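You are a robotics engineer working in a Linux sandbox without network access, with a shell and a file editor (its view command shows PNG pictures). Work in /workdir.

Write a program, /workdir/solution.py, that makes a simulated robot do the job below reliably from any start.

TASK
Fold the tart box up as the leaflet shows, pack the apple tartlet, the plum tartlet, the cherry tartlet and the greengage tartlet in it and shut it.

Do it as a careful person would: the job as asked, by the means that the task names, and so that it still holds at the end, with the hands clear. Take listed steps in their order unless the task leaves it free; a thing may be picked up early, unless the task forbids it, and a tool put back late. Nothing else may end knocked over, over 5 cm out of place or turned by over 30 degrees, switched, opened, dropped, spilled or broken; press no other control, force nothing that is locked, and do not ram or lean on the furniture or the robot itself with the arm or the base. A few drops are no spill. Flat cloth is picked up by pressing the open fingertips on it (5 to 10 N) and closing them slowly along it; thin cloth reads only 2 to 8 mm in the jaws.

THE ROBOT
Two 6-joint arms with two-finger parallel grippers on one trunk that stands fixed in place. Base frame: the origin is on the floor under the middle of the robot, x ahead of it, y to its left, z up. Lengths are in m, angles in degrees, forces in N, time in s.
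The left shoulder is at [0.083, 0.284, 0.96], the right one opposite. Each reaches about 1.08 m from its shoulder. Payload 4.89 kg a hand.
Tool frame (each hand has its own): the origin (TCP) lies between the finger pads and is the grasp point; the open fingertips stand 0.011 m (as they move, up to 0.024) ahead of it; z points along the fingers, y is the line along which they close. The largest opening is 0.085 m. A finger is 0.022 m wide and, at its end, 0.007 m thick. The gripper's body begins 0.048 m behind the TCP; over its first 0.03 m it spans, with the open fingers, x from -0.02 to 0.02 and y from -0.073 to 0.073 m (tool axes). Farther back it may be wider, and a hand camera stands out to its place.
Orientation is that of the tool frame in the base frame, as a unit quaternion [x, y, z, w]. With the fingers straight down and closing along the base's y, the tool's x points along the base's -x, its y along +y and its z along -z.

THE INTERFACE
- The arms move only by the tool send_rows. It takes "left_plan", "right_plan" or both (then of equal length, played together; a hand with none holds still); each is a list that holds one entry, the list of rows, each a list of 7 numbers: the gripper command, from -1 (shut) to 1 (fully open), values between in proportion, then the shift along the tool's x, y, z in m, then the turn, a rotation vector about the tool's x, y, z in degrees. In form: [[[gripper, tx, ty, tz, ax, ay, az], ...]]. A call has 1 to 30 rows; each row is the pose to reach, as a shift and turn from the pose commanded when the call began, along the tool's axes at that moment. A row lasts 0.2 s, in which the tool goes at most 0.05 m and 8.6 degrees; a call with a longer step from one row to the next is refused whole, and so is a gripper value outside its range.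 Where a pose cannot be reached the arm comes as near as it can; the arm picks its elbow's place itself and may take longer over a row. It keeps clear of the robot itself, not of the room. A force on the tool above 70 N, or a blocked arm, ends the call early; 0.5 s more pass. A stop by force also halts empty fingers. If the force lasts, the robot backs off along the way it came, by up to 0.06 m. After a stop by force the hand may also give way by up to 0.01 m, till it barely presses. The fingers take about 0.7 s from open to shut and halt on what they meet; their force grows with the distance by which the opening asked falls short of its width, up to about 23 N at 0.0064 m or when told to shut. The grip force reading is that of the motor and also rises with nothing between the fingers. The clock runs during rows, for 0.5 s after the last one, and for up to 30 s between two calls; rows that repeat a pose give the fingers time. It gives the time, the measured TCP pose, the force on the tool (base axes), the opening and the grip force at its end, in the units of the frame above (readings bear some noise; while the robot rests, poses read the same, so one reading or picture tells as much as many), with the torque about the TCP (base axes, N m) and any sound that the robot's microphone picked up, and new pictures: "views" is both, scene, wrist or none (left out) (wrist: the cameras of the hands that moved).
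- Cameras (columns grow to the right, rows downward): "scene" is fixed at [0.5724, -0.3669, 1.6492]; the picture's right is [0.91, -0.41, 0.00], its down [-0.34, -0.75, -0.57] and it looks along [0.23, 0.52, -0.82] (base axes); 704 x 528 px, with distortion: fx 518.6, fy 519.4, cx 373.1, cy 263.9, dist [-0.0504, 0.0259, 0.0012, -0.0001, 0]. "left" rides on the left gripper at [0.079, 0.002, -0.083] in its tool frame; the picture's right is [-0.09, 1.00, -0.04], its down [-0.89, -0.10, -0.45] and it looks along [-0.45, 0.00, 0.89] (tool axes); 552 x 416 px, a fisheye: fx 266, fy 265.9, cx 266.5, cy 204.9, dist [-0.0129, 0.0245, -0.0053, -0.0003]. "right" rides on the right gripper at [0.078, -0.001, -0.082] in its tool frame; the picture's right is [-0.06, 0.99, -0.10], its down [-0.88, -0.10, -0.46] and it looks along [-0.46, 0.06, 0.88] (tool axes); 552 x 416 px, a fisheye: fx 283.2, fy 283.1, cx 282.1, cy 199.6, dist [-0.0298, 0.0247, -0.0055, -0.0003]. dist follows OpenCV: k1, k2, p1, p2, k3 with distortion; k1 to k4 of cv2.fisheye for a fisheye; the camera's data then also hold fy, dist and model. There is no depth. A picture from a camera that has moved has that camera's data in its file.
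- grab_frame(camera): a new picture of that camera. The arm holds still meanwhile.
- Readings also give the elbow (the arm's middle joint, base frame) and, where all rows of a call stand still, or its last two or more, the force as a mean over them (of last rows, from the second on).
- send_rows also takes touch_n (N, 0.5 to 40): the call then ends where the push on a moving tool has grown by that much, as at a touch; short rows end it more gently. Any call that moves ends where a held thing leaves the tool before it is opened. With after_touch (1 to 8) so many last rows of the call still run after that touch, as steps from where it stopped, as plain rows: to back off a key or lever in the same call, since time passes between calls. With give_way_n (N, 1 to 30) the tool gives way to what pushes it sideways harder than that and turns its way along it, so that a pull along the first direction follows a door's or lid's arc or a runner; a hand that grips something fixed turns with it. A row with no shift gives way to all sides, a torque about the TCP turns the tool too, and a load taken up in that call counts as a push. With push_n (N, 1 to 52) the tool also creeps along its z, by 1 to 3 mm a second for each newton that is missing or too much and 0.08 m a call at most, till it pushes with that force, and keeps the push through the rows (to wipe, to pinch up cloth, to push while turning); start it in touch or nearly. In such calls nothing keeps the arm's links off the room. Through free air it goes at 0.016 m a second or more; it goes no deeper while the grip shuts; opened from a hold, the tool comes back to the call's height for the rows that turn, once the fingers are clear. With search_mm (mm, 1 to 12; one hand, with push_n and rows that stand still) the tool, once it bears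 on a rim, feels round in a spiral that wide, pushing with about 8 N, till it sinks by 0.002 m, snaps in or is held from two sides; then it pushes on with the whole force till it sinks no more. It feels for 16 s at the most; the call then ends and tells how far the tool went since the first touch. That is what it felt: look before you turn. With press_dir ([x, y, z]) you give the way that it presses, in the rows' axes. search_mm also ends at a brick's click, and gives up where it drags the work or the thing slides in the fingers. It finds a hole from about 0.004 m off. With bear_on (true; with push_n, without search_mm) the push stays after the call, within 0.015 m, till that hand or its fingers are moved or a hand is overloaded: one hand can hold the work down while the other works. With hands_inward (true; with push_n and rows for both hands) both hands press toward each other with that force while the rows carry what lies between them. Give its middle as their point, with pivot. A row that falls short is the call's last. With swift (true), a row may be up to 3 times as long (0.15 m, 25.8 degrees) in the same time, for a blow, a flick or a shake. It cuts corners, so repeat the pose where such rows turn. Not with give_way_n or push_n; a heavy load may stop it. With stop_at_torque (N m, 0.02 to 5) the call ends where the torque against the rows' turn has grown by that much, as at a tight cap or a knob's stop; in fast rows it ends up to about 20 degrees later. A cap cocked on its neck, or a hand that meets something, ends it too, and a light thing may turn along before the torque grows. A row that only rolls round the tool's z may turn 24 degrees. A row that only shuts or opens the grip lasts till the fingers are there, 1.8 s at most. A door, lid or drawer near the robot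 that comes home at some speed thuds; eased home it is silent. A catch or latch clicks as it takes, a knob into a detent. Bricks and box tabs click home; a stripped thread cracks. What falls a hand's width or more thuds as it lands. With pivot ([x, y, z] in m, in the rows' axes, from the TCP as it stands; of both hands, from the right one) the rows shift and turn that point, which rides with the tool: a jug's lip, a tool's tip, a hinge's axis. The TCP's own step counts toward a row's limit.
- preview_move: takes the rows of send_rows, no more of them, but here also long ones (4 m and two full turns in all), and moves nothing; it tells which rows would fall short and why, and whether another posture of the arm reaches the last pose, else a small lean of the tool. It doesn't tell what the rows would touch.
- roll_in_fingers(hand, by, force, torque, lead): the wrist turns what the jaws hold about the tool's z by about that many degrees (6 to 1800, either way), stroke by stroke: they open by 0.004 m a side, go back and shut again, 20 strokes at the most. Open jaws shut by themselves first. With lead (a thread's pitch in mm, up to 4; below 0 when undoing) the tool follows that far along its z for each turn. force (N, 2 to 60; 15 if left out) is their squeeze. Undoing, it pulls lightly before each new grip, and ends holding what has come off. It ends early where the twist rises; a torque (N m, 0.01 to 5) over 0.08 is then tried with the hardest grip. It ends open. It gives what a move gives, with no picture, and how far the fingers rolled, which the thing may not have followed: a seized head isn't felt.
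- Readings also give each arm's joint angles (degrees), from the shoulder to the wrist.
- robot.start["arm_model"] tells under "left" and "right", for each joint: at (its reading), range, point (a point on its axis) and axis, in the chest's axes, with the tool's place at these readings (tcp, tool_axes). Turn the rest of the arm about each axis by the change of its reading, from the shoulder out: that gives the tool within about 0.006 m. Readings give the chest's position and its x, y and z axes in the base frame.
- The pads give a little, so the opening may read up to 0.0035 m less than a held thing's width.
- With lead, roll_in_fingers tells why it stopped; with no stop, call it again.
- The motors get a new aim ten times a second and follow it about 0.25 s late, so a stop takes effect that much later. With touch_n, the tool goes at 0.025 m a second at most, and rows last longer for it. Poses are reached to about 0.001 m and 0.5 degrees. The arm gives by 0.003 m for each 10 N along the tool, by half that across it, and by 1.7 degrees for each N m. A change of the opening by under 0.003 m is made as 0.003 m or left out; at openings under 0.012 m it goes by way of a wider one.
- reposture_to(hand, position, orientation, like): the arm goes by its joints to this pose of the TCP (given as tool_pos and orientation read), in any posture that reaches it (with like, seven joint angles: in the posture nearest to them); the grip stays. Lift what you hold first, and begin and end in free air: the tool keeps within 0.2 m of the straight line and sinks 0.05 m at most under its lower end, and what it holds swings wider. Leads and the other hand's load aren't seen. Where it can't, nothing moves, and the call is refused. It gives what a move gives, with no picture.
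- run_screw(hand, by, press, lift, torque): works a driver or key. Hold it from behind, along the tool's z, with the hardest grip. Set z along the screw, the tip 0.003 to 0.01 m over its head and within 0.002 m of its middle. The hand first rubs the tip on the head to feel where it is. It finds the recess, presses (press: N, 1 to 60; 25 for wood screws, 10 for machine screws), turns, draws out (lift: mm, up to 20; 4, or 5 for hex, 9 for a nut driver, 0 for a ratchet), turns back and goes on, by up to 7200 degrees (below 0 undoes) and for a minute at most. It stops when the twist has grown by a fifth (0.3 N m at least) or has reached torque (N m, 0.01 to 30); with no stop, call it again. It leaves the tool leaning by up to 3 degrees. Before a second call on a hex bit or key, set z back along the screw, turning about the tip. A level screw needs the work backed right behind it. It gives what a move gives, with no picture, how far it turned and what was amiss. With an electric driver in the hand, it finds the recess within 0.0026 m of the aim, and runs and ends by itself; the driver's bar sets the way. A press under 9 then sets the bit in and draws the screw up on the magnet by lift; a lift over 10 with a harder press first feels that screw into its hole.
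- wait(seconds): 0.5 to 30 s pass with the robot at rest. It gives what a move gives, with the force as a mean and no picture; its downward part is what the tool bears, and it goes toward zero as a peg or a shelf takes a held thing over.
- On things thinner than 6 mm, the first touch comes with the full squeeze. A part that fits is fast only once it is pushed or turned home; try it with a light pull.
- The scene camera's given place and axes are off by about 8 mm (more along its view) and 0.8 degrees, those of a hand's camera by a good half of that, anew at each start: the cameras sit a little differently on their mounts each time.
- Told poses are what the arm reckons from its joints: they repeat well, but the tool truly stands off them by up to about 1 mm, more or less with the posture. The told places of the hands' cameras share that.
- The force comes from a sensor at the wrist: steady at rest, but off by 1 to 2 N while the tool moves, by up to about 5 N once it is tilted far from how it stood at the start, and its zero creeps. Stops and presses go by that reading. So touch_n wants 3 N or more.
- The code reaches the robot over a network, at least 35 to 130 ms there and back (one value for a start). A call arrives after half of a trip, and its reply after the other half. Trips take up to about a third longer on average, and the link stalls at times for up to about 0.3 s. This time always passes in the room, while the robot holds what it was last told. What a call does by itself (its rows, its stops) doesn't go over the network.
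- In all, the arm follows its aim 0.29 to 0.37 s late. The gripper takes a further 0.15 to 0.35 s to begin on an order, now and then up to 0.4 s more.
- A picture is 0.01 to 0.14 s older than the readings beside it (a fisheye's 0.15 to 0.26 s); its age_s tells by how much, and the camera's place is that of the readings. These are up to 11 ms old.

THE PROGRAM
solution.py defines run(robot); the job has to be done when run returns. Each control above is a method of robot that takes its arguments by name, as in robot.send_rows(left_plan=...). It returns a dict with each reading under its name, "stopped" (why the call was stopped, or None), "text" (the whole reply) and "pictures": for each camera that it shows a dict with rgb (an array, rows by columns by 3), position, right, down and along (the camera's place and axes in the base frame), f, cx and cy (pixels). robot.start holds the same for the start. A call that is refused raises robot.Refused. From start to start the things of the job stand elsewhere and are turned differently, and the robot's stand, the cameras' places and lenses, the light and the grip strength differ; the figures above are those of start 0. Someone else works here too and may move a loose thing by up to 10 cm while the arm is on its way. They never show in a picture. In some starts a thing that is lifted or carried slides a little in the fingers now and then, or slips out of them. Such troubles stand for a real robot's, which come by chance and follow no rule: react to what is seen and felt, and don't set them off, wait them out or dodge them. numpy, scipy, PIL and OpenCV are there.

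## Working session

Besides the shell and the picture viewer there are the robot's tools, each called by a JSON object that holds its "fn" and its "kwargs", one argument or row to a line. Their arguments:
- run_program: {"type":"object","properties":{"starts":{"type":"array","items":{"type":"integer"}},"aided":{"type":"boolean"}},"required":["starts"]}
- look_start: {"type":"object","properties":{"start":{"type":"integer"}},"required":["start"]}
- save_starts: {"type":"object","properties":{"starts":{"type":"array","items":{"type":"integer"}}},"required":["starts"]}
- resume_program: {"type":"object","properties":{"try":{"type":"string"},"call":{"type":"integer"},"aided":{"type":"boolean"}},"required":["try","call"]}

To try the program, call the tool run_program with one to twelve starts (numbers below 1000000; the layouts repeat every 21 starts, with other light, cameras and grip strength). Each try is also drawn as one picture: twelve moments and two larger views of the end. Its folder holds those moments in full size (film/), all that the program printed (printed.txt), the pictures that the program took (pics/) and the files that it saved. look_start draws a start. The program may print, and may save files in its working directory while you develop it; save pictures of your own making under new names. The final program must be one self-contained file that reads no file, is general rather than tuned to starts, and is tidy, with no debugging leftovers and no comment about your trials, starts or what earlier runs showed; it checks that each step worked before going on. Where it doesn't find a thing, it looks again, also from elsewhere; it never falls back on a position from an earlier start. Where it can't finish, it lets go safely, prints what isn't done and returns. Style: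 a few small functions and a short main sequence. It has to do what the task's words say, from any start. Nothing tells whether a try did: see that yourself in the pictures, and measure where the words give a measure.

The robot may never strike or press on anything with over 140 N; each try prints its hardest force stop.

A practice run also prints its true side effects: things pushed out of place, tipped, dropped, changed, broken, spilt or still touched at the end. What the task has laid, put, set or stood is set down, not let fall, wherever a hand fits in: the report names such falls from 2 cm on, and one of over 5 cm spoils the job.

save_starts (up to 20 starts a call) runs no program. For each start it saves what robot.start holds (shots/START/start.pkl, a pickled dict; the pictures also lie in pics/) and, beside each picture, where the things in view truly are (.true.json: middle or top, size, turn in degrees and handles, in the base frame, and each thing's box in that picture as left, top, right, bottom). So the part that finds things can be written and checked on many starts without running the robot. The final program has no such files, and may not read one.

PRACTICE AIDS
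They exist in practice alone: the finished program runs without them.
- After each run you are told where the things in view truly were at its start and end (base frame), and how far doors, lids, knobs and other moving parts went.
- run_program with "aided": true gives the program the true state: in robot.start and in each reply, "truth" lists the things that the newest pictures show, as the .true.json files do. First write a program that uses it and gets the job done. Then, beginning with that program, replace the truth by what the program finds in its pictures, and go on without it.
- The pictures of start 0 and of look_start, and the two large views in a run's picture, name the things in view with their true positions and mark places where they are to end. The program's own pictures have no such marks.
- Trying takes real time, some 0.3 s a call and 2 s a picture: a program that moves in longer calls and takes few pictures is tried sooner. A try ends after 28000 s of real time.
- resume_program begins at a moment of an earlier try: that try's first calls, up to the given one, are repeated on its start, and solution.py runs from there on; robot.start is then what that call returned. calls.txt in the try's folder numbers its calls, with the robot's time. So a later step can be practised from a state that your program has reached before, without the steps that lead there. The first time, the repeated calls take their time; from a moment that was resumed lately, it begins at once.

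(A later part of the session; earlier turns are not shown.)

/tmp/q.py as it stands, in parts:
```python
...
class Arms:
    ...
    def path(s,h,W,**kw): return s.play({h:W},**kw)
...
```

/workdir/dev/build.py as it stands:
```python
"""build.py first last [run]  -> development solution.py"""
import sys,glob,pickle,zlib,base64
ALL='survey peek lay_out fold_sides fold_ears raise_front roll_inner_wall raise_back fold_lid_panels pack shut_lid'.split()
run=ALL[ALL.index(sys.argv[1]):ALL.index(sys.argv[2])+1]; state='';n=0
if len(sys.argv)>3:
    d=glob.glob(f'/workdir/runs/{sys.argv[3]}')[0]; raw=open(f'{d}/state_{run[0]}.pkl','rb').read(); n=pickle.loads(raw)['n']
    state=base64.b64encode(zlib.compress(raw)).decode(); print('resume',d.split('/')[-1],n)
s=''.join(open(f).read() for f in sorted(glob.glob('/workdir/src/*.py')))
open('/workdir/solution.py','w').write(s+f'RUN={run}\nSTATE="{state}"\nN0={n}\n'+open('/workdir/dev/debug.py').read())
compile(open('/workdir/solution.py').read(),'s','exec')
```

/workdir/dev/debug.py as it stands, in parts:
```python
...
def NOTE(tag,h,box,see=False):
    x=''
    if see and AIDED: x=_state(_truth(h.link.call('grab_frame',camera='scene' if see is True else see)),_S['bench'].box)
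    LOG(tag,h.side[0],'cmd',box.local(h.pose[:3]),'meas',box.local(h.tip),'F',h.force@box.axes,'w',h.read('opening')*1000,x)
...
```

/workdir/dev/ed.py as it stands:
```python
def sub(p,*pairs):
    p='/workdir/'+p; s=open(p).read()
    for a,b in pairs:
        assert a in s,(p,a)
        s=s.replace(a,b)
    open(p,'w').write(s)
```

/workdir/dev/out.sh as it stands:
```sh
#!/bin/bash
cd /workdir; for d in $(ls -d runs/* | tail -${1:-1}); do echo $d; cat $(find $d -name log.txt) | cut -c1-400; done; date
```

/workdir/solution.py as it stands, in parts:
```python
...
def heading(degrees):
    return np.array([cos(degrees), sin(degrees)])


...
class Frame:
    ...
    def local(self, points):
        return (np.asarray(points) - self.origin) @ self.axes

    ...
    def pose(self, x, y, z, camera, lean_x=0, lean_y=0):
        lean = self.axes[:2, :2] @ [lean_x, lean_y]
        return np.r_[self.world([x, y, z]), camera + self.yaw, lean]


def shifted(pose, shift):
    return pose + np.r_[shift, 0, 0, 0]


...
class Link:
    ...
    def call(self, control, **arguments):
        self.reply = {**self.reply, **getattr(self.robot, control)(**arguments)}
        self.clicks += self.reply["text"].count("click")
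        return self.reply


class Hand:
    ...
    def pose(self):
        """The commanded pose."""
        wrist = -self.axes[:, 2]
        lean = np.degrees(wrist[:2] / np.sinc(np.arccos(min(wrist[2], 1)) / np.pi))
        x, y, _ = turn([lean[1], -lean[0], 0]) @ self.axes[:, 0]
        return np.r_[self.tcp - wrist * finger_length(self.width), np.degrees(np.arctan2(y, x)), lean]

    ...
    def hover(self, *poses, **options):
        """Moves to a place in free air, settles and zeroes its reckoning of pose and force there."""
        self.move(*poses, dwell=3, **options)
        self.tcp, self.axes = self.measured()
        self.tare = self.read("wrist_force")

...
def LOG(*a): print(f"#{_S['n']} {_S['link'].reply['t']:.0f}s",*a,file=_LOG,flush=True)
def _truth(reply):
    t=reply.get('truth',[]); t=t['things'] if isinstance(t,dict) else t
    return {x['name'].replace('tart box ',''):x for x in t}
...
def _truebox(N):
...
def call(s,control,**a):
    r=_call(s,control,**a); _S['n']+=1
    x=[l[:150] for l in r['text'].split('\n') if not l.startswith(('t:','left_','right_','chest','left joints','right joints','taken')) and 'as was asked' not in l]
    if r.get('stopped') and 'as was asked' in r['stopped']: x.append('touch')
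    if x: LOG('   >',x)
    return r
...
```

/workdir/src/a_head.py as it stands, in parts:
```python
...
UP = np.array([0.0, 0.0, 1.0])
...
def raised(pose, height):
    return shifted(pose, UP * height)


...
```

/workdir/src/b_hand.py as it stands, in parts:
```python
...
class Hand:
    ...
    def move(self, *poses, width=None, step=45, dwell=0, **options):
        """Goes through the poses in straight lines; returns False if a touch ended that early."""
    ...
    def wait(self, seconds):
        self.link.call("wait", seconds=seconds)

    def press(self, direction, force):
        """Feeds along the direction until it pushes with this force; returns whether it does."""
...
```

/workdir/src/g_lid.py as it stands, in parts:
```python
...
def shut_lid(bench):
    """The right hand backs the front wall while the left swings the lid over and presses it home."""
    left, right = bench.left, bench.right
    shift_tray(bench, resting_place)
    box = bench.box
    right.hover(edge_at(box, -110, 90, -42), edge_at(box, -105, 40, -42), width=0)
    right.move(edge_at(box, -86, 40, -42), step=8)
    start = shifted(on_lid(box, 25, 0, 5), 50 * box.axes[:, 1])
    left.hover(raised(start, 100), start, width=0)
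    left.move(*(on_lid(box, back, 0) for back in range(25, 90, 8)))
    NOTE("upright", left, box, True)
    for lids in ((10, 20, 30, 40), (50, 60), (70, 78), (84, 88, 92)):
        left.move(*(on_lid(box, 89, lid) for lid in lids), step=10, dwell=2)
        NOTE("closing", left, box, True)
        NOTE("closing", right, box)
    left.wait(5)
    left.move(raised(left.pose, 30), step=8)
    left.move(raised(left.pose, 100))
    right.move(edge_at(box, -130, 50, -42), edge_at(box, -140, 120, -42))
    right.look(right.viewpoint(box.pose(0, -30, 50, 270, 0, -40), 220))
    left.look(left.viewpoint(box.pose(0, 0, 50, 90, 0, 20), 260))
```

View /workdir/pics/a.png

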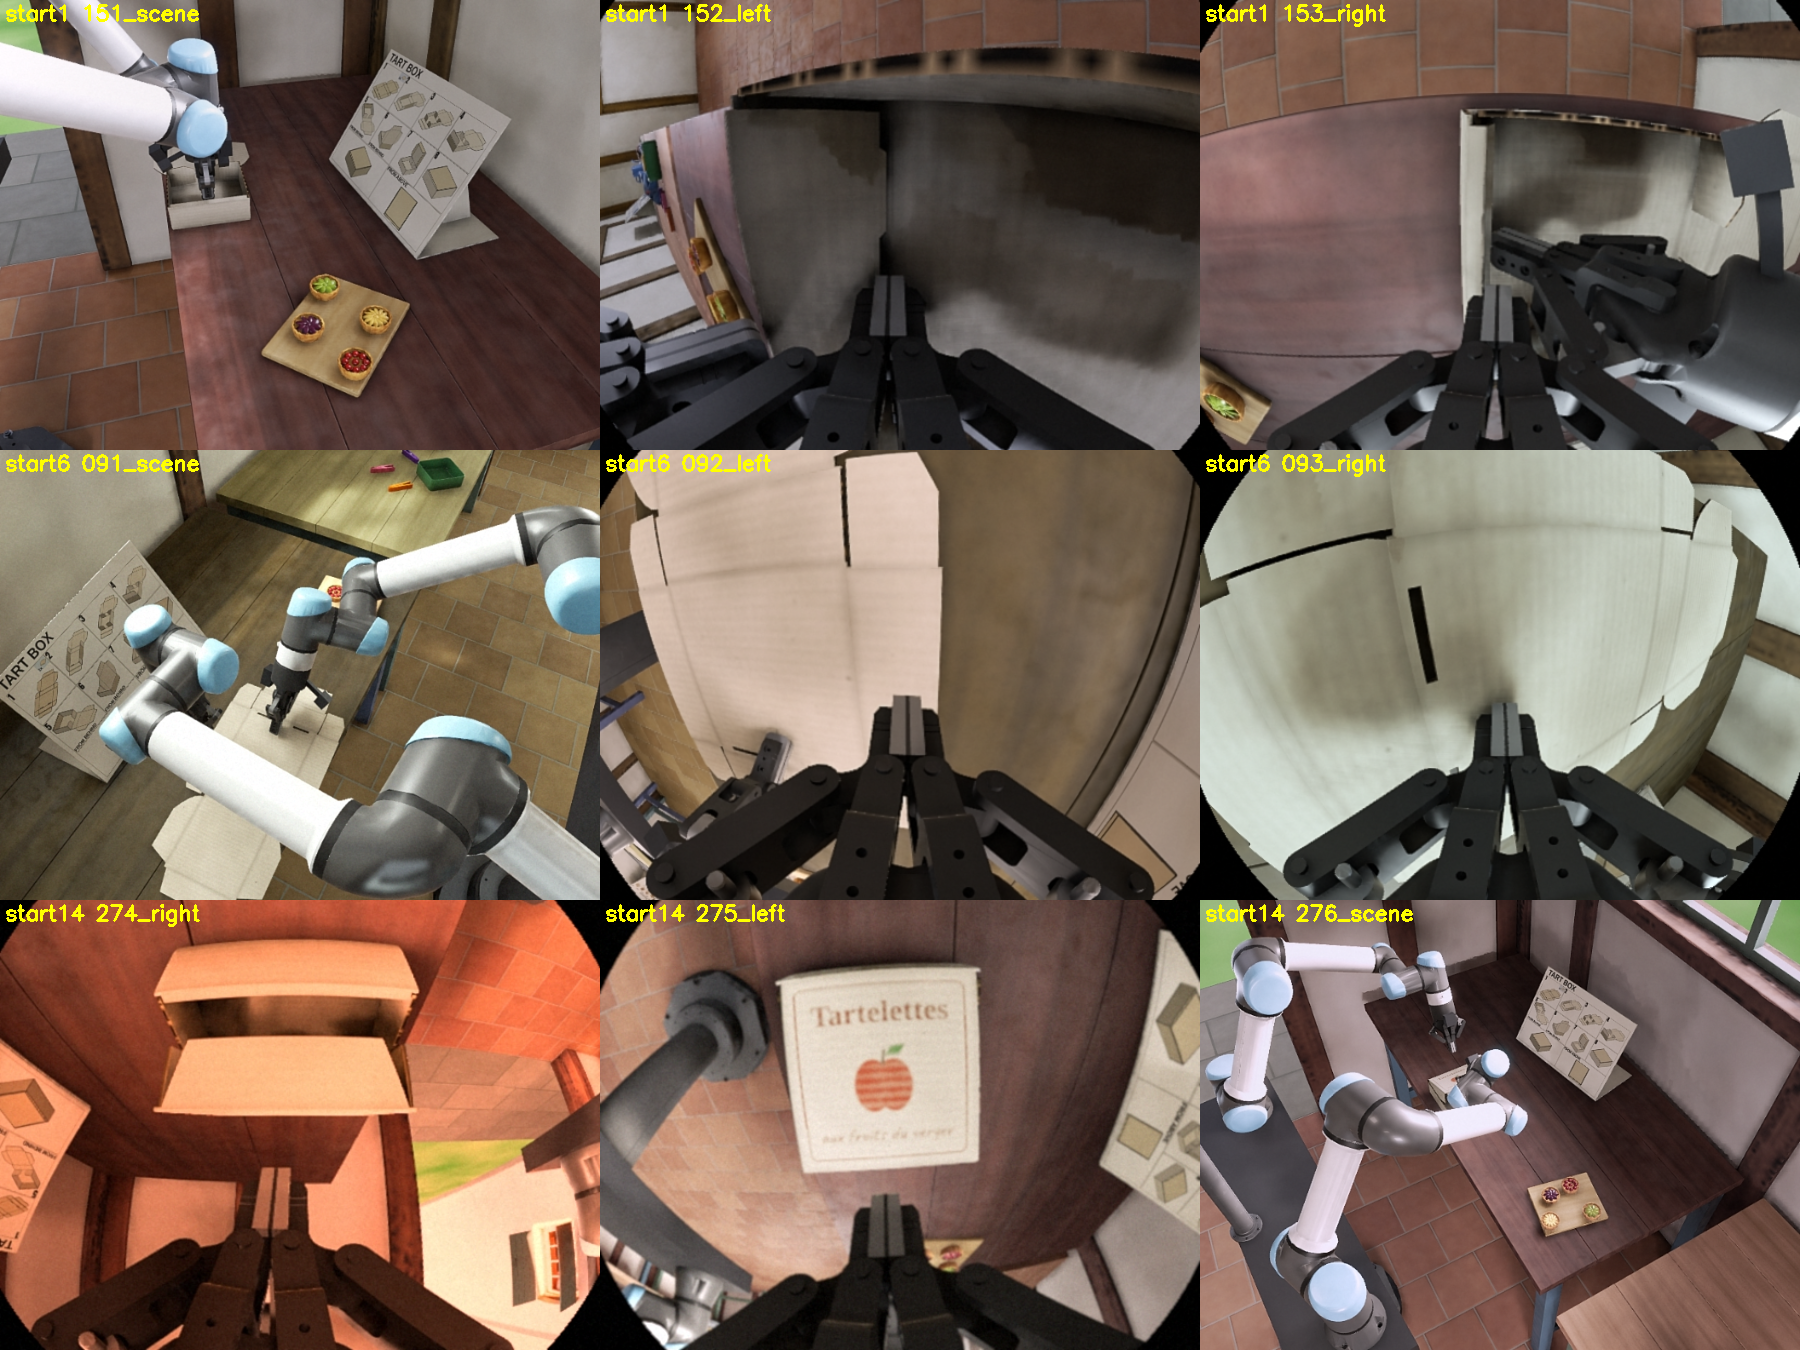

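```bash
cd /workdir && grep -h -E "click|latch|pinned" runs/042_start1[0249]/log.txt | cut -c1-130; tail -9 runs/042_start5/log.txt | cut -c1-150; grep -h -E "edge l|lifted l" runs/042_start1[0249]/log.txt | awk '{print $3,$9,$10,$11,$12,$13,$14,$15,$16,$17,$18}' | paste - - | cut -c1-120
python - <<'E'
import sys; sys.path.insert(0,'dev')
from ed import sub
sub('src/g_lid.py',('''    left.wait(5)
    left.move(raised(left.pose, 30), step=8)
''','''    left.press(-UP, 12)
    NOTE("home", left, box, True)
    left.wait(5)
    left.move(raised(left.pose, 30), step=8)
    NOTE("lifted", left, box, True)
'''))
E
python dev/build.py shut_lid shut_lid 042_start14
```

```text
#127 313s pinned l cmd [ -0.  -76.   -1.7] meas [  0.7 -73.    5.5] F [-3.4  7.3 19.3] w 0.0 
#132 320s latch r cmd [ -0.  -79.9  47.3] meas [  1.3 -80.4  56.6] F [-3.3 -7.4 19.3] w 0.0 
#136 325s latch r cmd [ -0.  -79.9  33.9] meas [  1.2 -79.4  55.3] F [-7.4 -9.1 39.1] w 0.0 
#137 327s    > ['heard: click, click']
#139 329s latch r cmd [ -0.  -79.9  24. ] meas [  1.4 -79.   54.3] F [-11.4 -12.   54.9] w 0.0 
#106 271s pinned l cmd [  0.  -75.8  -2.8] meas [  0.7 -73.    5.8] F [-1.9  6.1 19.8] w 0.0 
#111 277s latch r cmd [ -0.  -79.9  46.5] meas [  0.2 -80.8  56.6] F [-4.4 -8.8 19.4] w 0.0 
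#115 283s latch r cmd [ -0.  -79.9  33.9] meas [  0.7 -79.9  54.6] F [ -8.3 -10.4  39. ] w 0.0 
#116 284s    > ['heard: click, click']
#118 287s latch r cmd [ -0.  -79.9  24.9] meas [  0.8 -79.6  54.3] F [-12.6 -13.6  55.1] w 0.0 
#117 281s pinned l cmd [ -0.  -76.4  -2.4] meas [  0.7 -73.    5.4] F [-4.5  5.5 19.6] w 0.0 
#122 288s latch r cmd [ -0.  -79.9  45.7] meas [  0.9 -80.9  55.8] F [-2.4 -5.6 19. ] w 0.0 
#126 292s    > ['heard: click, click']
#126 292s latch r cmd [ -0.  -79.9  33. ] meas [  1.1 -79.7  53.9] F [-8.1 -9.6 38.5] w 0.0 
#129 296s latch r cmd [ -0.  -79.9  23.3] meas [  1.2 -79.5  53.8] F [-10.9 -10.7  56.5] w 0.0 
#116 276s pinned l cmd [ -0.  -75.6  -3.4] meas [  1.  -73.    5.5] F [-2.8  6.6 22.5] w 0.0 
#120 281s latch r cmd [ -0.  -79.9  46.5] meas [ -0.1 -80.7  55.9] F [-3.7 -4.7 18.3] w 0.0 
#123 285s    > ['heard: click, click']
#124 286s latch r cmd [ -0.  -79.9  32.8] meas [ -0.1 -79.9  54. ] F [-10.2  -5.6  39.2] w 0.0 
#127 290s latch r cmd [ -0.  -79.9  23.4] meas [  0.  -79.5  53.7] F [-14.6  -8.9  55.1] w 0.0 
#96 285s push (117.5+230j) (763+194j) 3 risk [0.] margins now [ 7.  -5.4  3.3  4.8 15.1 23.3]
#102 301s locate [763.  191.9 734. ] 2.6 moved [-0.1 -2.1] -0.0 share 1.0 true [0.2 2.8 1.5] -0.0 tilt 0 
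#102 301s push (-117.5+230j) (769+193j) 0 risk [0.] margins now [ 16.9 -10.8   3.3  14.4   8.7  24. ]
#108 319s locate [768.2 191.  734. ] -0.6 moved [-0.4 -2.3] -0.2 share 1.0 true [-0.2  2.9  1.5] -0.1 tilt 0 
#108 319s push (-130+68j) (783+195j) -3 risk [0.] margins now [ 7.1 -5.8  3.3  4.8 15.7 24. ]
#113 332s FAILED lay_out Trouble('the blank could not be brought within reach of both hands') 
#114 332s true [1.  2.1 1.5] 1.2 tilt 0 
#115 332s true [1.  2.1 1.5] 1.2 tilt 0 
#116 332s true [1.  2.1 1.5] 1.2 tilt 0 
edge ] meas [53.1 1.1 0.4] F [17.9 1.2 -0.6] w	lifted meas [32. 1. 40.] F [10.6 2.3 7.2] w 0.0
edge meas [56.3 -0.5 -1.7] F [17. -2.4 -0.4] w 0.0	lifted meas [34.7 -0.8 39.2] F [15. -5. 11.3] w 0.0
edge ] meas [45.8 1.1 0.5] F [17.2 1.3 -0.2] w	lifted meas [27.9 1.1 33.4] F [11.2 2.1 6.4] w 0.0
edge meas [47.8 -0.4 -1.8] F [18. -4.3 0.8] w 0.0	lifted meas [29.3 -0.8 32.7] F [16.7 -2.8 15.1] w 0.0
edge ] meas [48.2 -0.6 0.1] F [17. 1.8 4.4] w	lifted meas [30.3 -0.7 33.4] F [9.6 1.7 9.4] w 0.0
edge ] meas [55.3 0.1 0.3] F [17.2 -1.6 1.2] w	lifted meas [34. 0.3 40.3] F [10.5 -1.3 6.2] w 0.0
edge meas [55.4 -0.3 -0.6] F [17.6 -1.7 5.7] w 0.0	lifted meas [33.1 -0.6 39.9] F [14.5 -1.2 12.5] w 0.0
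edge ] meas [46.6 -0.3 0.2] F [18.6 0.1 0.2] w	lifted meas [28.7 0.1 33.4] F [10.8 0.7 6.2] w 0.0
edge meas [48.1 0.2 -0.7] F [17.4 -1.9 1.6] w 0.0	lifted meas [29.5 0.4 33.3] F [14.3 1.1 11.9] w 0.0
edge ] meas [47.4 -1.2 0.2] F [18.6 0.4 3.2] w	lifted meas [29.2 -1.1 33.7] F [11.1 2.2 10.5] w 0.0
edge meas [51.1 2. 0.1] F [18.3 3. -0.6] w 0.0	lifted meas [30.4 1.7 39.9] F [10.2 3.8 6.8] w 0.0
edge meas [55. -1.8 -0.8] F [17.8 -6. 2.5] w 0.0	lifted ] meas [33.3 -2.2 38.3] F [15.1 -6.3 11.2] w
edge ] meas [46.5 0.4 0.1] F [17.5 0.5 0.6] w	lifted meas [28.9 0.5 32.8] F [11.1 0.4 6.2] w 0.0
edge meas [47.6 -0.5 -0.7] F [18.1 -3. 2. ] w	lifted meas [29.2 -0.9 32.6] F [14.7 -1.7 11.7] w 0.0
edge ] meas [47.5 -0.3 0. ] F [18.6 1.2 4.1]	lifted meas [29.1 -0.3 33.4] F [11.6 3.8 10.1] w 0.0
edge ] meas [50.1 1.2 0.1] F [18. 2.9 0.6] w	lifted meas [29.6 0.9 39.3] F [11.3 3.1 7.1] w 0.0
edge meas [55. -1.5 -0.5] F [18.6 -4.1 3.4] w 0.0	lifted meas [33.5 -1.9 38.4] F [13.8 -2.6 10.8] w 0.0
edge meas [44.5 1. 0.3] F [17.1 1.6 -0.7] w 0.0	lifted meas [27.1 1.2 33.1] F [10.7 0.9 6.8] w 0.0
edge meas [50.3 -0.2 -0.1] F [18.8 -0.2 9. ] w	lifted meas [31.6 -0.6 32.2] F [13.7 0.3 10.2] w 0.0
edge ] meas [46.5 -0.5 0.1] F [18.2 1.3 4.4] w	lifted meas [28.8 -0.5 33.1] F [12.3 2.9 10.8] w 0.0
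resume 042_start14 219
```

{"fn": "resume_program", "kwargs": {
  "try": "042_start14",
  "call": 219,
  "aided": true
}}

```text
start 14: the program ran to its end; ended at 535 s after 27 calls; force stops 0; side effects: none; picture: runs/043_start14/film.png
truly, at the start (base frame, m): tart box middle [0.768, 0.201, 0.734], turned -34.0 degrees; apple tartlet middle [0.653, -0.445, 0.755], turned -121.0 degrees; tart box inside top [0.769, 0.203, 0.736], turned -34.0 degrees; plum tartlet middle [0.707, -0.376, 0.755], turned -127.0 degrees; cherry tartlet middle [0.777, -0.382, 0.755], turned -75.0 degrees; greengage tartlet middle [0.772, -0.489, 0.755], turned -157.0 degrees; pastry board middle [0.738, -0.417, 0.739], turned -107.0 degrees; tart box left front ear middle [0.62, 0.17, 0.734], turned to -0.0 degrees (shut 90.0, open 0.0); tart box front wall middle [0.706, 0.111, 0.734], turned to -0.0 degrees (shut 90.0, open 0.0); tart box wall top middle [0.69, 0.087, 0.734], turned to -0.0 degrees (shut 90.0, open 0.0); tart box inner wall middle [0.674, 0.064, 0.734], turned to 0.0 degrees (shut 90.0, open 0.0); tart box left side middle [0.682, 0.261, 0.734], turned to -0.0 degrees (shut 90.0, open 0.0); tart box right front ear middle [0.792, 0.052, 0.734], turned to -0.0 degrees (shut 90.0, open 0.0); tart box left back ear middle [0.744, 0.351, 0.734], turned to 0.0 degrees (shut 90.0, open 0.0); tart box right side middle [0.855, 0.142, 0.734], turned to -0.0 degrees (shut 90.0, open 0.0); tart box back wall middle [0.83, 0.292, 0.734], turned to -0.0 degrees (shut 90.0, open 0.0)
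truly, at the end (base frame, m): apple tartlet middle [0.653, -0.445, 0.755], turned -121.0 degrees; plum tartlet middle [0.707, -0.376, 0.755], turned -127.0 degrees; cherry tartlet middle [0.777, -0.382, 0.755], turned -75.0 degrees; greengage tartlet middle [0.772, -0.489, 0.755], turned -157.0 degrees; tart box wall top middle [0.69, 0.05, 0.786], turned to 88.6 degrees (shut 90.0, open 0.0); tart box inner wall middle [0.69, 0.054, 0.76], turned to 90.6 degrees (shut 90.0, open 0.0); tart box front wall middle [0.69, 0.046, 0.76], turned to 89.4 degrees (shut 90.0, open 0.0); tart box lid middle [0.696, 0.135, 0.782], turned to 92.4 degrees (shut 90.0, open 0.0); tart box left lid wing middle [0.621, 0.138, 0.762], turned to 88.0 degrees (shut 90.0, open 0.0); tart box left side middle [0.617, 0.136, 0.76], turned to 89.5 degrees (shut 90.0, open 0.0); tart box right side middle [0.775, 0.125, 0.76], turned to 89.5 degrees (shut 90.0, open 0.0); tart box back wall middle [0.702, 0.214, 0.76], turned to 90.4 degrees (shut 90.0, open 0.0)
truly, parts that move: tart box left front ear turns from 90 (shut) to 0 (open) degrees: -0 at the start, -0 to 143 on the way, 89.6 at the end; tart box front wall turns from 90 (shut) to 0 (open) degrees: -0 at the start, -0 to 91.9 on the way, 89.4 at the end; tart box wall top turns from 90 (shut) to 0 (open) degrees: -0 at the start, -0 to 89.4 on the way, 88.6 at the end; tart box inner wall turns from 90 (shut) to 0 (open) degrees: 0 at the start, -1.3 to 120.7 on the way, 90.6 at the end; tart box left side turns from 90 (shut) to 0 (open) degrees: -0 at the start, -0 to 133.6 on the way, 89.5 at the end; tart box right front ear turns from 90 (shut) to 0 (open) degrees: -0 at the start, -0 to 141.9 on the way, 89.6 at the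 end; tart box left back ear turns from 90 (shut) to 0 (open) degrees: 0 at the start, 0 to 145.5 on the way, 84.5 at the end; tart box right side turns from 90 (shut) to 0 (open) degrees: -0 at the start, -0 to 134.1 on the way, 89.5 at the end
```

```bash
cd /workdir && dev/out.sh | tail -7
```

```text
#231 511s closing r cmd [ -0.  -91.2  35.3] meas [  0.3 -91.2  35.2] F [-0.   0.2 -0.8] w 0.0 
#233 512s closing l cmd [ -0.  -45.2  55.3] meas [ -0.1 -45.   56.1] F [1.3 0.5 1.7] w 0.0 true [ 0.6 -1.2 -1.1] 0.2 tilt 0 FW=89 IW=91 LFE=90 LLW=88 LS=89 L=90 LF=103 RFE=90 RLW=88 WT=89
#233 512s closing r cmd [ -0.  -91.2  35.3] meas [  0.3 -91.1  35.1] F [ 0.1  0.2 -0.9] w 0.0 
#238 518s home l cmd [ -0.  -45.2  43.9] meas [  0.1 -44.9  48.8] F [-0.9  0.4 10.5] w 0.0 true [ 0.6 -1.2 -1.1] 0.2 tilt 0 FW=89 IW=91 LFE=90 LLW=88 LS=90 L=92 LF=103 RFE=90 RLW=88 WT=89
#241 525s lifted l cmd [ -0.  -45.2  73.9] meas [ -0.5 -44.5  74.8] F [0.6 0.8 0.5] w 0.0 true [ 0.6 -1.2 -0.1] 0.2 tilt 0 FW=89 IW=91 LFE=90 LLW=88 LS=90 L=92 LF=103 RFE=90 RLW=88 WT=89
#246 535s == done shut_lid BW=90 FW=89 IW=91 LLW=88 LS=90 L=92 RLW=88 RS=90 WT=89
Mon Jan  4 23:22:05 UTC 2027
```

```bash
cd /workdir && python dev/build.py fold_sides fold_sides 042_start6 && cat >> solution.py <<'E'
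def trial(b,y,force,angles=(2,4,6,9,12,16)):
    hand=b.left
    t=_truebox(_truth(b.link.call('grab_frame',camera='scene'))); t.origin[2]=b.box.origin[2]; b.box=t
    hinge=t.at(79,y,0); length=51; camera=90
    LOG('TRIAL',y,force)
    outward, start = hinge.axes[:, 0], hinge.pose(length + 12, 0, 0, camera)
    hand.hover(raised(start, 70), raised(start, 5), width=0)
    hand.move(raised(start, -1.5), dwell=2)
    hand.move(shifted(hand.pose, -8 * outward), step=4, dwell=2)
    hand.press(-outward, force)
    NOTE("edge", hand, hinge, True); NOTE('pin',b.right,t)
    crease = hinge.local(hand.tip)[0] - 7 - length
    x, _, z = hinge.local(hand.pose[:3])
    def at(a):
        lean = min(12, a / 2)
        edge = (x - 7 - crease) * heading(a) + 7 * heading(-lean)
        return hinge.pose(crease + edge[0], 0, edge[1], camera, lean)
    for a in angles:
        hand.move(at(a),dwell=2); NOTE(f'a{a}',hand,hinge,True)
    hand.move(shifted(hand.pose, 30 * outward + 10 * UP))
def fold_sides(b):
    trial(b,35,19,(2,5,10,15,22))
    trial(b,-10,14,(3,8,15))
    trial(b,-10,10,(3,8,15))
    trial(b,-10,7,(3,8,15))
    trial(b,-10,19,(3,8,15))
E
```

```text
resume 042_start6 39
```

{"fn": "resume_program", "kwargs": {
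  "try": "042_start6",
  "call": 39,
  "aided": true
}}

```text
start 6: the program ran to its end; ended at 173 s after 77 calls; force stops 0; side effects: tart box is still touched; picture: runs/044_start6/film.png
truly, at the start (base frame, m): tart box middle [0.814, 0.111, 0.737], turned 0.0 degrees; apple tartlet middle [0.748, -0.185, 0.758], turned 106.0 degrees; tart box inside top [0.814, 0.113, 0.739], turned 0.0 degrees; plum tartlet middle [0.852, -0.193, 0.758], turned -134.0 degrees; cherry tartlet middle [0.84, -0.28, 0.758], turned 82.0 degrees; greengage tartlet middle [0.753, -0.28, 0.758], turned -70.0 degrees; tart box left side middle [0.709, 0.111, 0.737], turned to -0.0 degrees (shut 90.0, open 0.0); tart box left back ear middle [0.71, 0.221, 0.737], turned to 0.0 degrees (shut 90.0, open 0.0); tart box left front ear middle [0.708, 0.001, 0.737], turned to -0.0 degrees (shut 90.0, open 0.0); pastry board middle [0.805, -0.246, 0.741], turned 6.0 degrees; tart box left lid wing middle [0.721, 0.329, 0.737], turned to 0.0 degrees (shut 90.0, open 0.0); tart box back wall middle [0.814, 0.221, 0.737], turned to -0.0 degrees (shut 90.0, open 0.0); tart box front wall middle [0.813, 0.001, 0.737], turned to -0.0 degrees (shut 90.0, open 0.0); tart box wall top middle [0.813, -0.028, 0.737], turned to -0.0 degrees (shut 90.0, open 0.0); tart box inner wall middle [0.813, -0.056, 0.737], turned to -0.0 degrees (shut 90.0, open 0.0); tart box lid middle [0.815, 0.325, 0.737], turned to 0.0 degrees (shut 90.0, open 0.0)
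truly, at the end (base frame, m): tart box middle [0.768, 0.191, 0.737], turned 3.0 degrees; apple tartlet middle [0.748, -0.185, 0.758], turned 106.0 degrees; tart box inside top [0.768, 0.193, 0.739], turned 3.0 degrees; plum tartlet middle [0.852, -0.193, 0.758], turned -134.0 degrees; cherry tartlet middle [0.84, -0.28, 0.758], turned 82.0 degrees; greengage tartlet middle [0.753, -0.28, 0.758], turned -70.0 degrees; tart box front wall middle [0.774, 0.082, 0.737], turned to 0.1 degrees (shut 90.0, open 0.0); tart box right side middle [0.873, 0.197, 0.737], turned to 0.1 degrees (shut 90.0, open 0.0); tart box wall top middle [0.776, 0.053, 0.737], turned to -0.0 degrees (shut 90.0, open 0.0); tart box inner wall middle [0.778, 0.024, 0.737], turned to -0.0 degrees (shut 90.0, open 0.0); tart box right front ear middle [0.879, 0.087, 0.737], turned to 0.0 degrees (shut 90.0, open 0.0); tart box left front ear middle [0.67, 0.075, 0.737], turned to 0.0 degrees (shut 90.0, open 0.0); tart box left side middle [0.664, 0.185, 0.737], turned to 0.0 degrees (shut 90.0, open 0.0); tart box right back ear middle [0.866, 0.306, 0.737], turned to 0.1 degrees (shut 90.0, open 0.0); tart box back wall middle [0.762, 0.301, 0.737], turned to 0.0 degrees (shut 90.0, open 0.0); leaflet middle [1.128, 0.22, 0.868], turned -84.0 degrees
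truly, parts that move: tart box left side turns from 90 (shut) to 0 (open) degrees: -0 at the start, -0 to -0 on the way, 0 at the end; tart box left back ear turns from 90 (shut) to 0 (open) degrees: 0 at the start, 0 to 0 on the way, 0 at the end; tart box left front ear turns from 90 (shut) to 0 (open) degrees: -0 at the start, -0 to -0 on the way, 0 at the end; tart box left lid wing turns from 90 (shut) to 0 (open) degrees: 0 at the start, 0 to 0 on the way, 0 at the end; tart box back wall turns from 90 (shut) to 0 (open) degrees: -0 at the start, -0 to -0 on the way, 0 at the end; tart box front wall turns from 90 (shut) to 0 (open) degrees: -0 at the start, -0 to 0.1 on the way, 0.1 at the end; tart box wall top turns from 90 (shut) to 0 (open) degrees: -0 at the start, -0 to -0 on the way, -0 at the end; tart box inner wall turns from 90 (shut) to 0 (open) degrees: -0 at the start, -0 to -0 on the way, -0 at the end
```

```bash
cd /workdir && dev/out.sh | cut -d' ' -f3-
```

```text
runs/044_start6
TRIAL 35 19
edge l cmd [33.6 -0.  -1.5] meas [34.7  0.2  2.8] F [3.  0.5 7.4] w 0.0 true [-4.8 -0.8 -0.2] 2.0 tilt 0 
pin r cmd [  1.2 -46.6   4.3] meas [  0.3 -48.3   4. ] F [-3.1 -2.4 37.4] w 0.0 
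a2 l cmd [33.6  0.   1.6] meas [34.   0.   2.9] F [0.6 1.2 3.8] w 0.0 true [-4.8 -0.8 -0.2] 2.0 tilt 0 
a5 l cmd [33.5 -0.   4. ] meas [32.8  0.4  4.7] F [ 0.2  1.3 -0.6] w 0.0 true [-4.8 -0.8 -0.2] 2.0 tilt 0 
a10 l cmd [32.9  0.   8.1] meas [32.5  0.4  7.8] F [-0.4  0.6 -1.1] w 0.0 true [-4.8 -0.8 -0.2] 2.0 tilt 0 
a15 l cmd [31.9  0.  12. ] meas [31.4  0.3 12.6] F [-1.   0.4 -0.4] w 0.0 true [-4.8 -0.8 -0.2] 2.0 tilt 0 
a22 l cmd [29.9  0.  17.4] meas [29.8  0.6 17.8] F [-0.7  0.4 -1.2] w 0.0 true [-4.8 -0.8 -0.2] 2.0 tilt 0 
TRIAL -10 14
edge l cmd [50.7  0.  -1.5] meas [55.5  0.2  0.4] F [13.  -1.6  1.1] w 0.0 true [ 0.  -0.  -0.2] -0.0 tilt 0 
pin r cmd [  4.5 -46.    4.3] meas [  3.5 -47.5   4.1] F [-3.8 -2.3 38.2] w 0.0 
a3 l cmd [50.7 -0.   2.2] meas [55.2  0.1  4.2] F [13.8 -1.5  0.6] w 0.0 true [ 0.  -0.  -0.2] -0.0 tilt 0 RS=5
a8 l cmd [50.3  0.   6. ] meas [54.6  0.3  7.4] F [11.1 -0.6 -0.6] w 0.0 true [ 0.  -0.  -0.2] -0.0 tilt 0 RS=8
a15 l cmd [49.1  0.  11.1] meas [53.5  0.5 12.2] F [11.5 -0.4 -1.7] w 0.0 true [-0.2  0.  -0.2] 0.0 tilt 0 RS=14
TRIAL -10 10
edge l cmd [53.4 -0.  -1.5] meas [56.2  0.1  0.2] F [ 8.4 -0.8  0.7] w 0.0 true [ 0.   0.  -0.2] 0.0 tilt 0 
pin r cmd [  4.6 -46.    4.3] meas [  3.6 -47.3   4.1] F [-3.8 -2.  37.8] w 0.0 
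a3 l cmd [53.3 -0.   2.3] meas [55.6  0.1  3.5] F [ 8.8 -0.6 -1.3] w 0.0 true [ 0.   0.  -0.2] 0.0 tilt 0 RS=4
a8 l cmd [52.9 -0.   6.2] meas [55.5  0.3  6.7] F [ 7.2 -2.3 -2.9] w 0.0 true [ 0.   0.  -0.2] 0.0 tilt 0 RS=7
a15 l cmd [51.7 -0.  11.6] meas [51.4  0.2 11.3] F [ 0.1 -0.9 -1.5] w 0.0 true [ 0.   0.  -0.2] 0.0 tilt 0 
TRIAL -10 7
edge l cmd [53.5 -0.  -1.5] meas [56.1  0.4  0.2] F [6.6 0.2 2.8] w 0.0 true [ 0.   0.  -0.2] 0.0 tilt 0 
pin r cmd [  4.6 -46.    4.3] meas [  3.6 -47.2   4.1] F [-3.6 -1.9 37.8] w 0.0 
a3 l cmd [53.5  0.   2.3] meas [55.8  0.2  3. ] F [ 8.5 -0.4 -0.9] w 0.0 true [ 0.   0.  -0.2] 0.0 tilt 0 RS=3
a8 l cmd [53.   0.   6.2] meas [55.5  0.3  5.9] F [ 8.3 -0.3 -1.7] w 0.0 true [-0.2  0.  -0.2] 0.0 tilt 0 RS=7
a15 l cmd [51.8  0.  11.6] meas [51.7 -0.4 11. ] F [-1.5  0.1 -1.1] w 0.0 true [-0.2  0.  -0.2] 0.0 tilt 0 
TRIAL -10 19
edge l cmd [48.6 -0.  -1.5] meas [55.1  0.5  0.3] F [17.2 -0.6  0.2] w 0.0 true [-0.2  0.2 -0.2] 0.1 tilt 0 
pin r cmd [  4.7 -46.    4.3] meas [  3.6 -47.1   4.1] F [-4.1 -2.  38.5] w 0.0 
a3 l cmd [48.5  0.   2.1] meas [54.4  0.5  4.8] F [16.5 -0.2 -0.5] w 0.0 true [-0.2  0.2 -0.2] 0.1 tilt 0 RS=6
a8 l cmd [48.1  0.   5.7] meas [54.   0.7  7.3] F [17.7 -0.  -1. ] w 0.0 true [-0.4  0.2 -0.2] 0.2 tilt 0 RS=8
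a15 l cmd [47.   0.  10.6] meas [52.6  0.8 12. ] F [15.7  0.6 -1. ] w 0.0 true [-0.4  0.2 -0.2] 0.2 tilt 0 RS=14
== done fold_sides true [-0.4  0.2 -0.2] 0.2 tilt 0 
 4 23:27:11 UTC 2027
```

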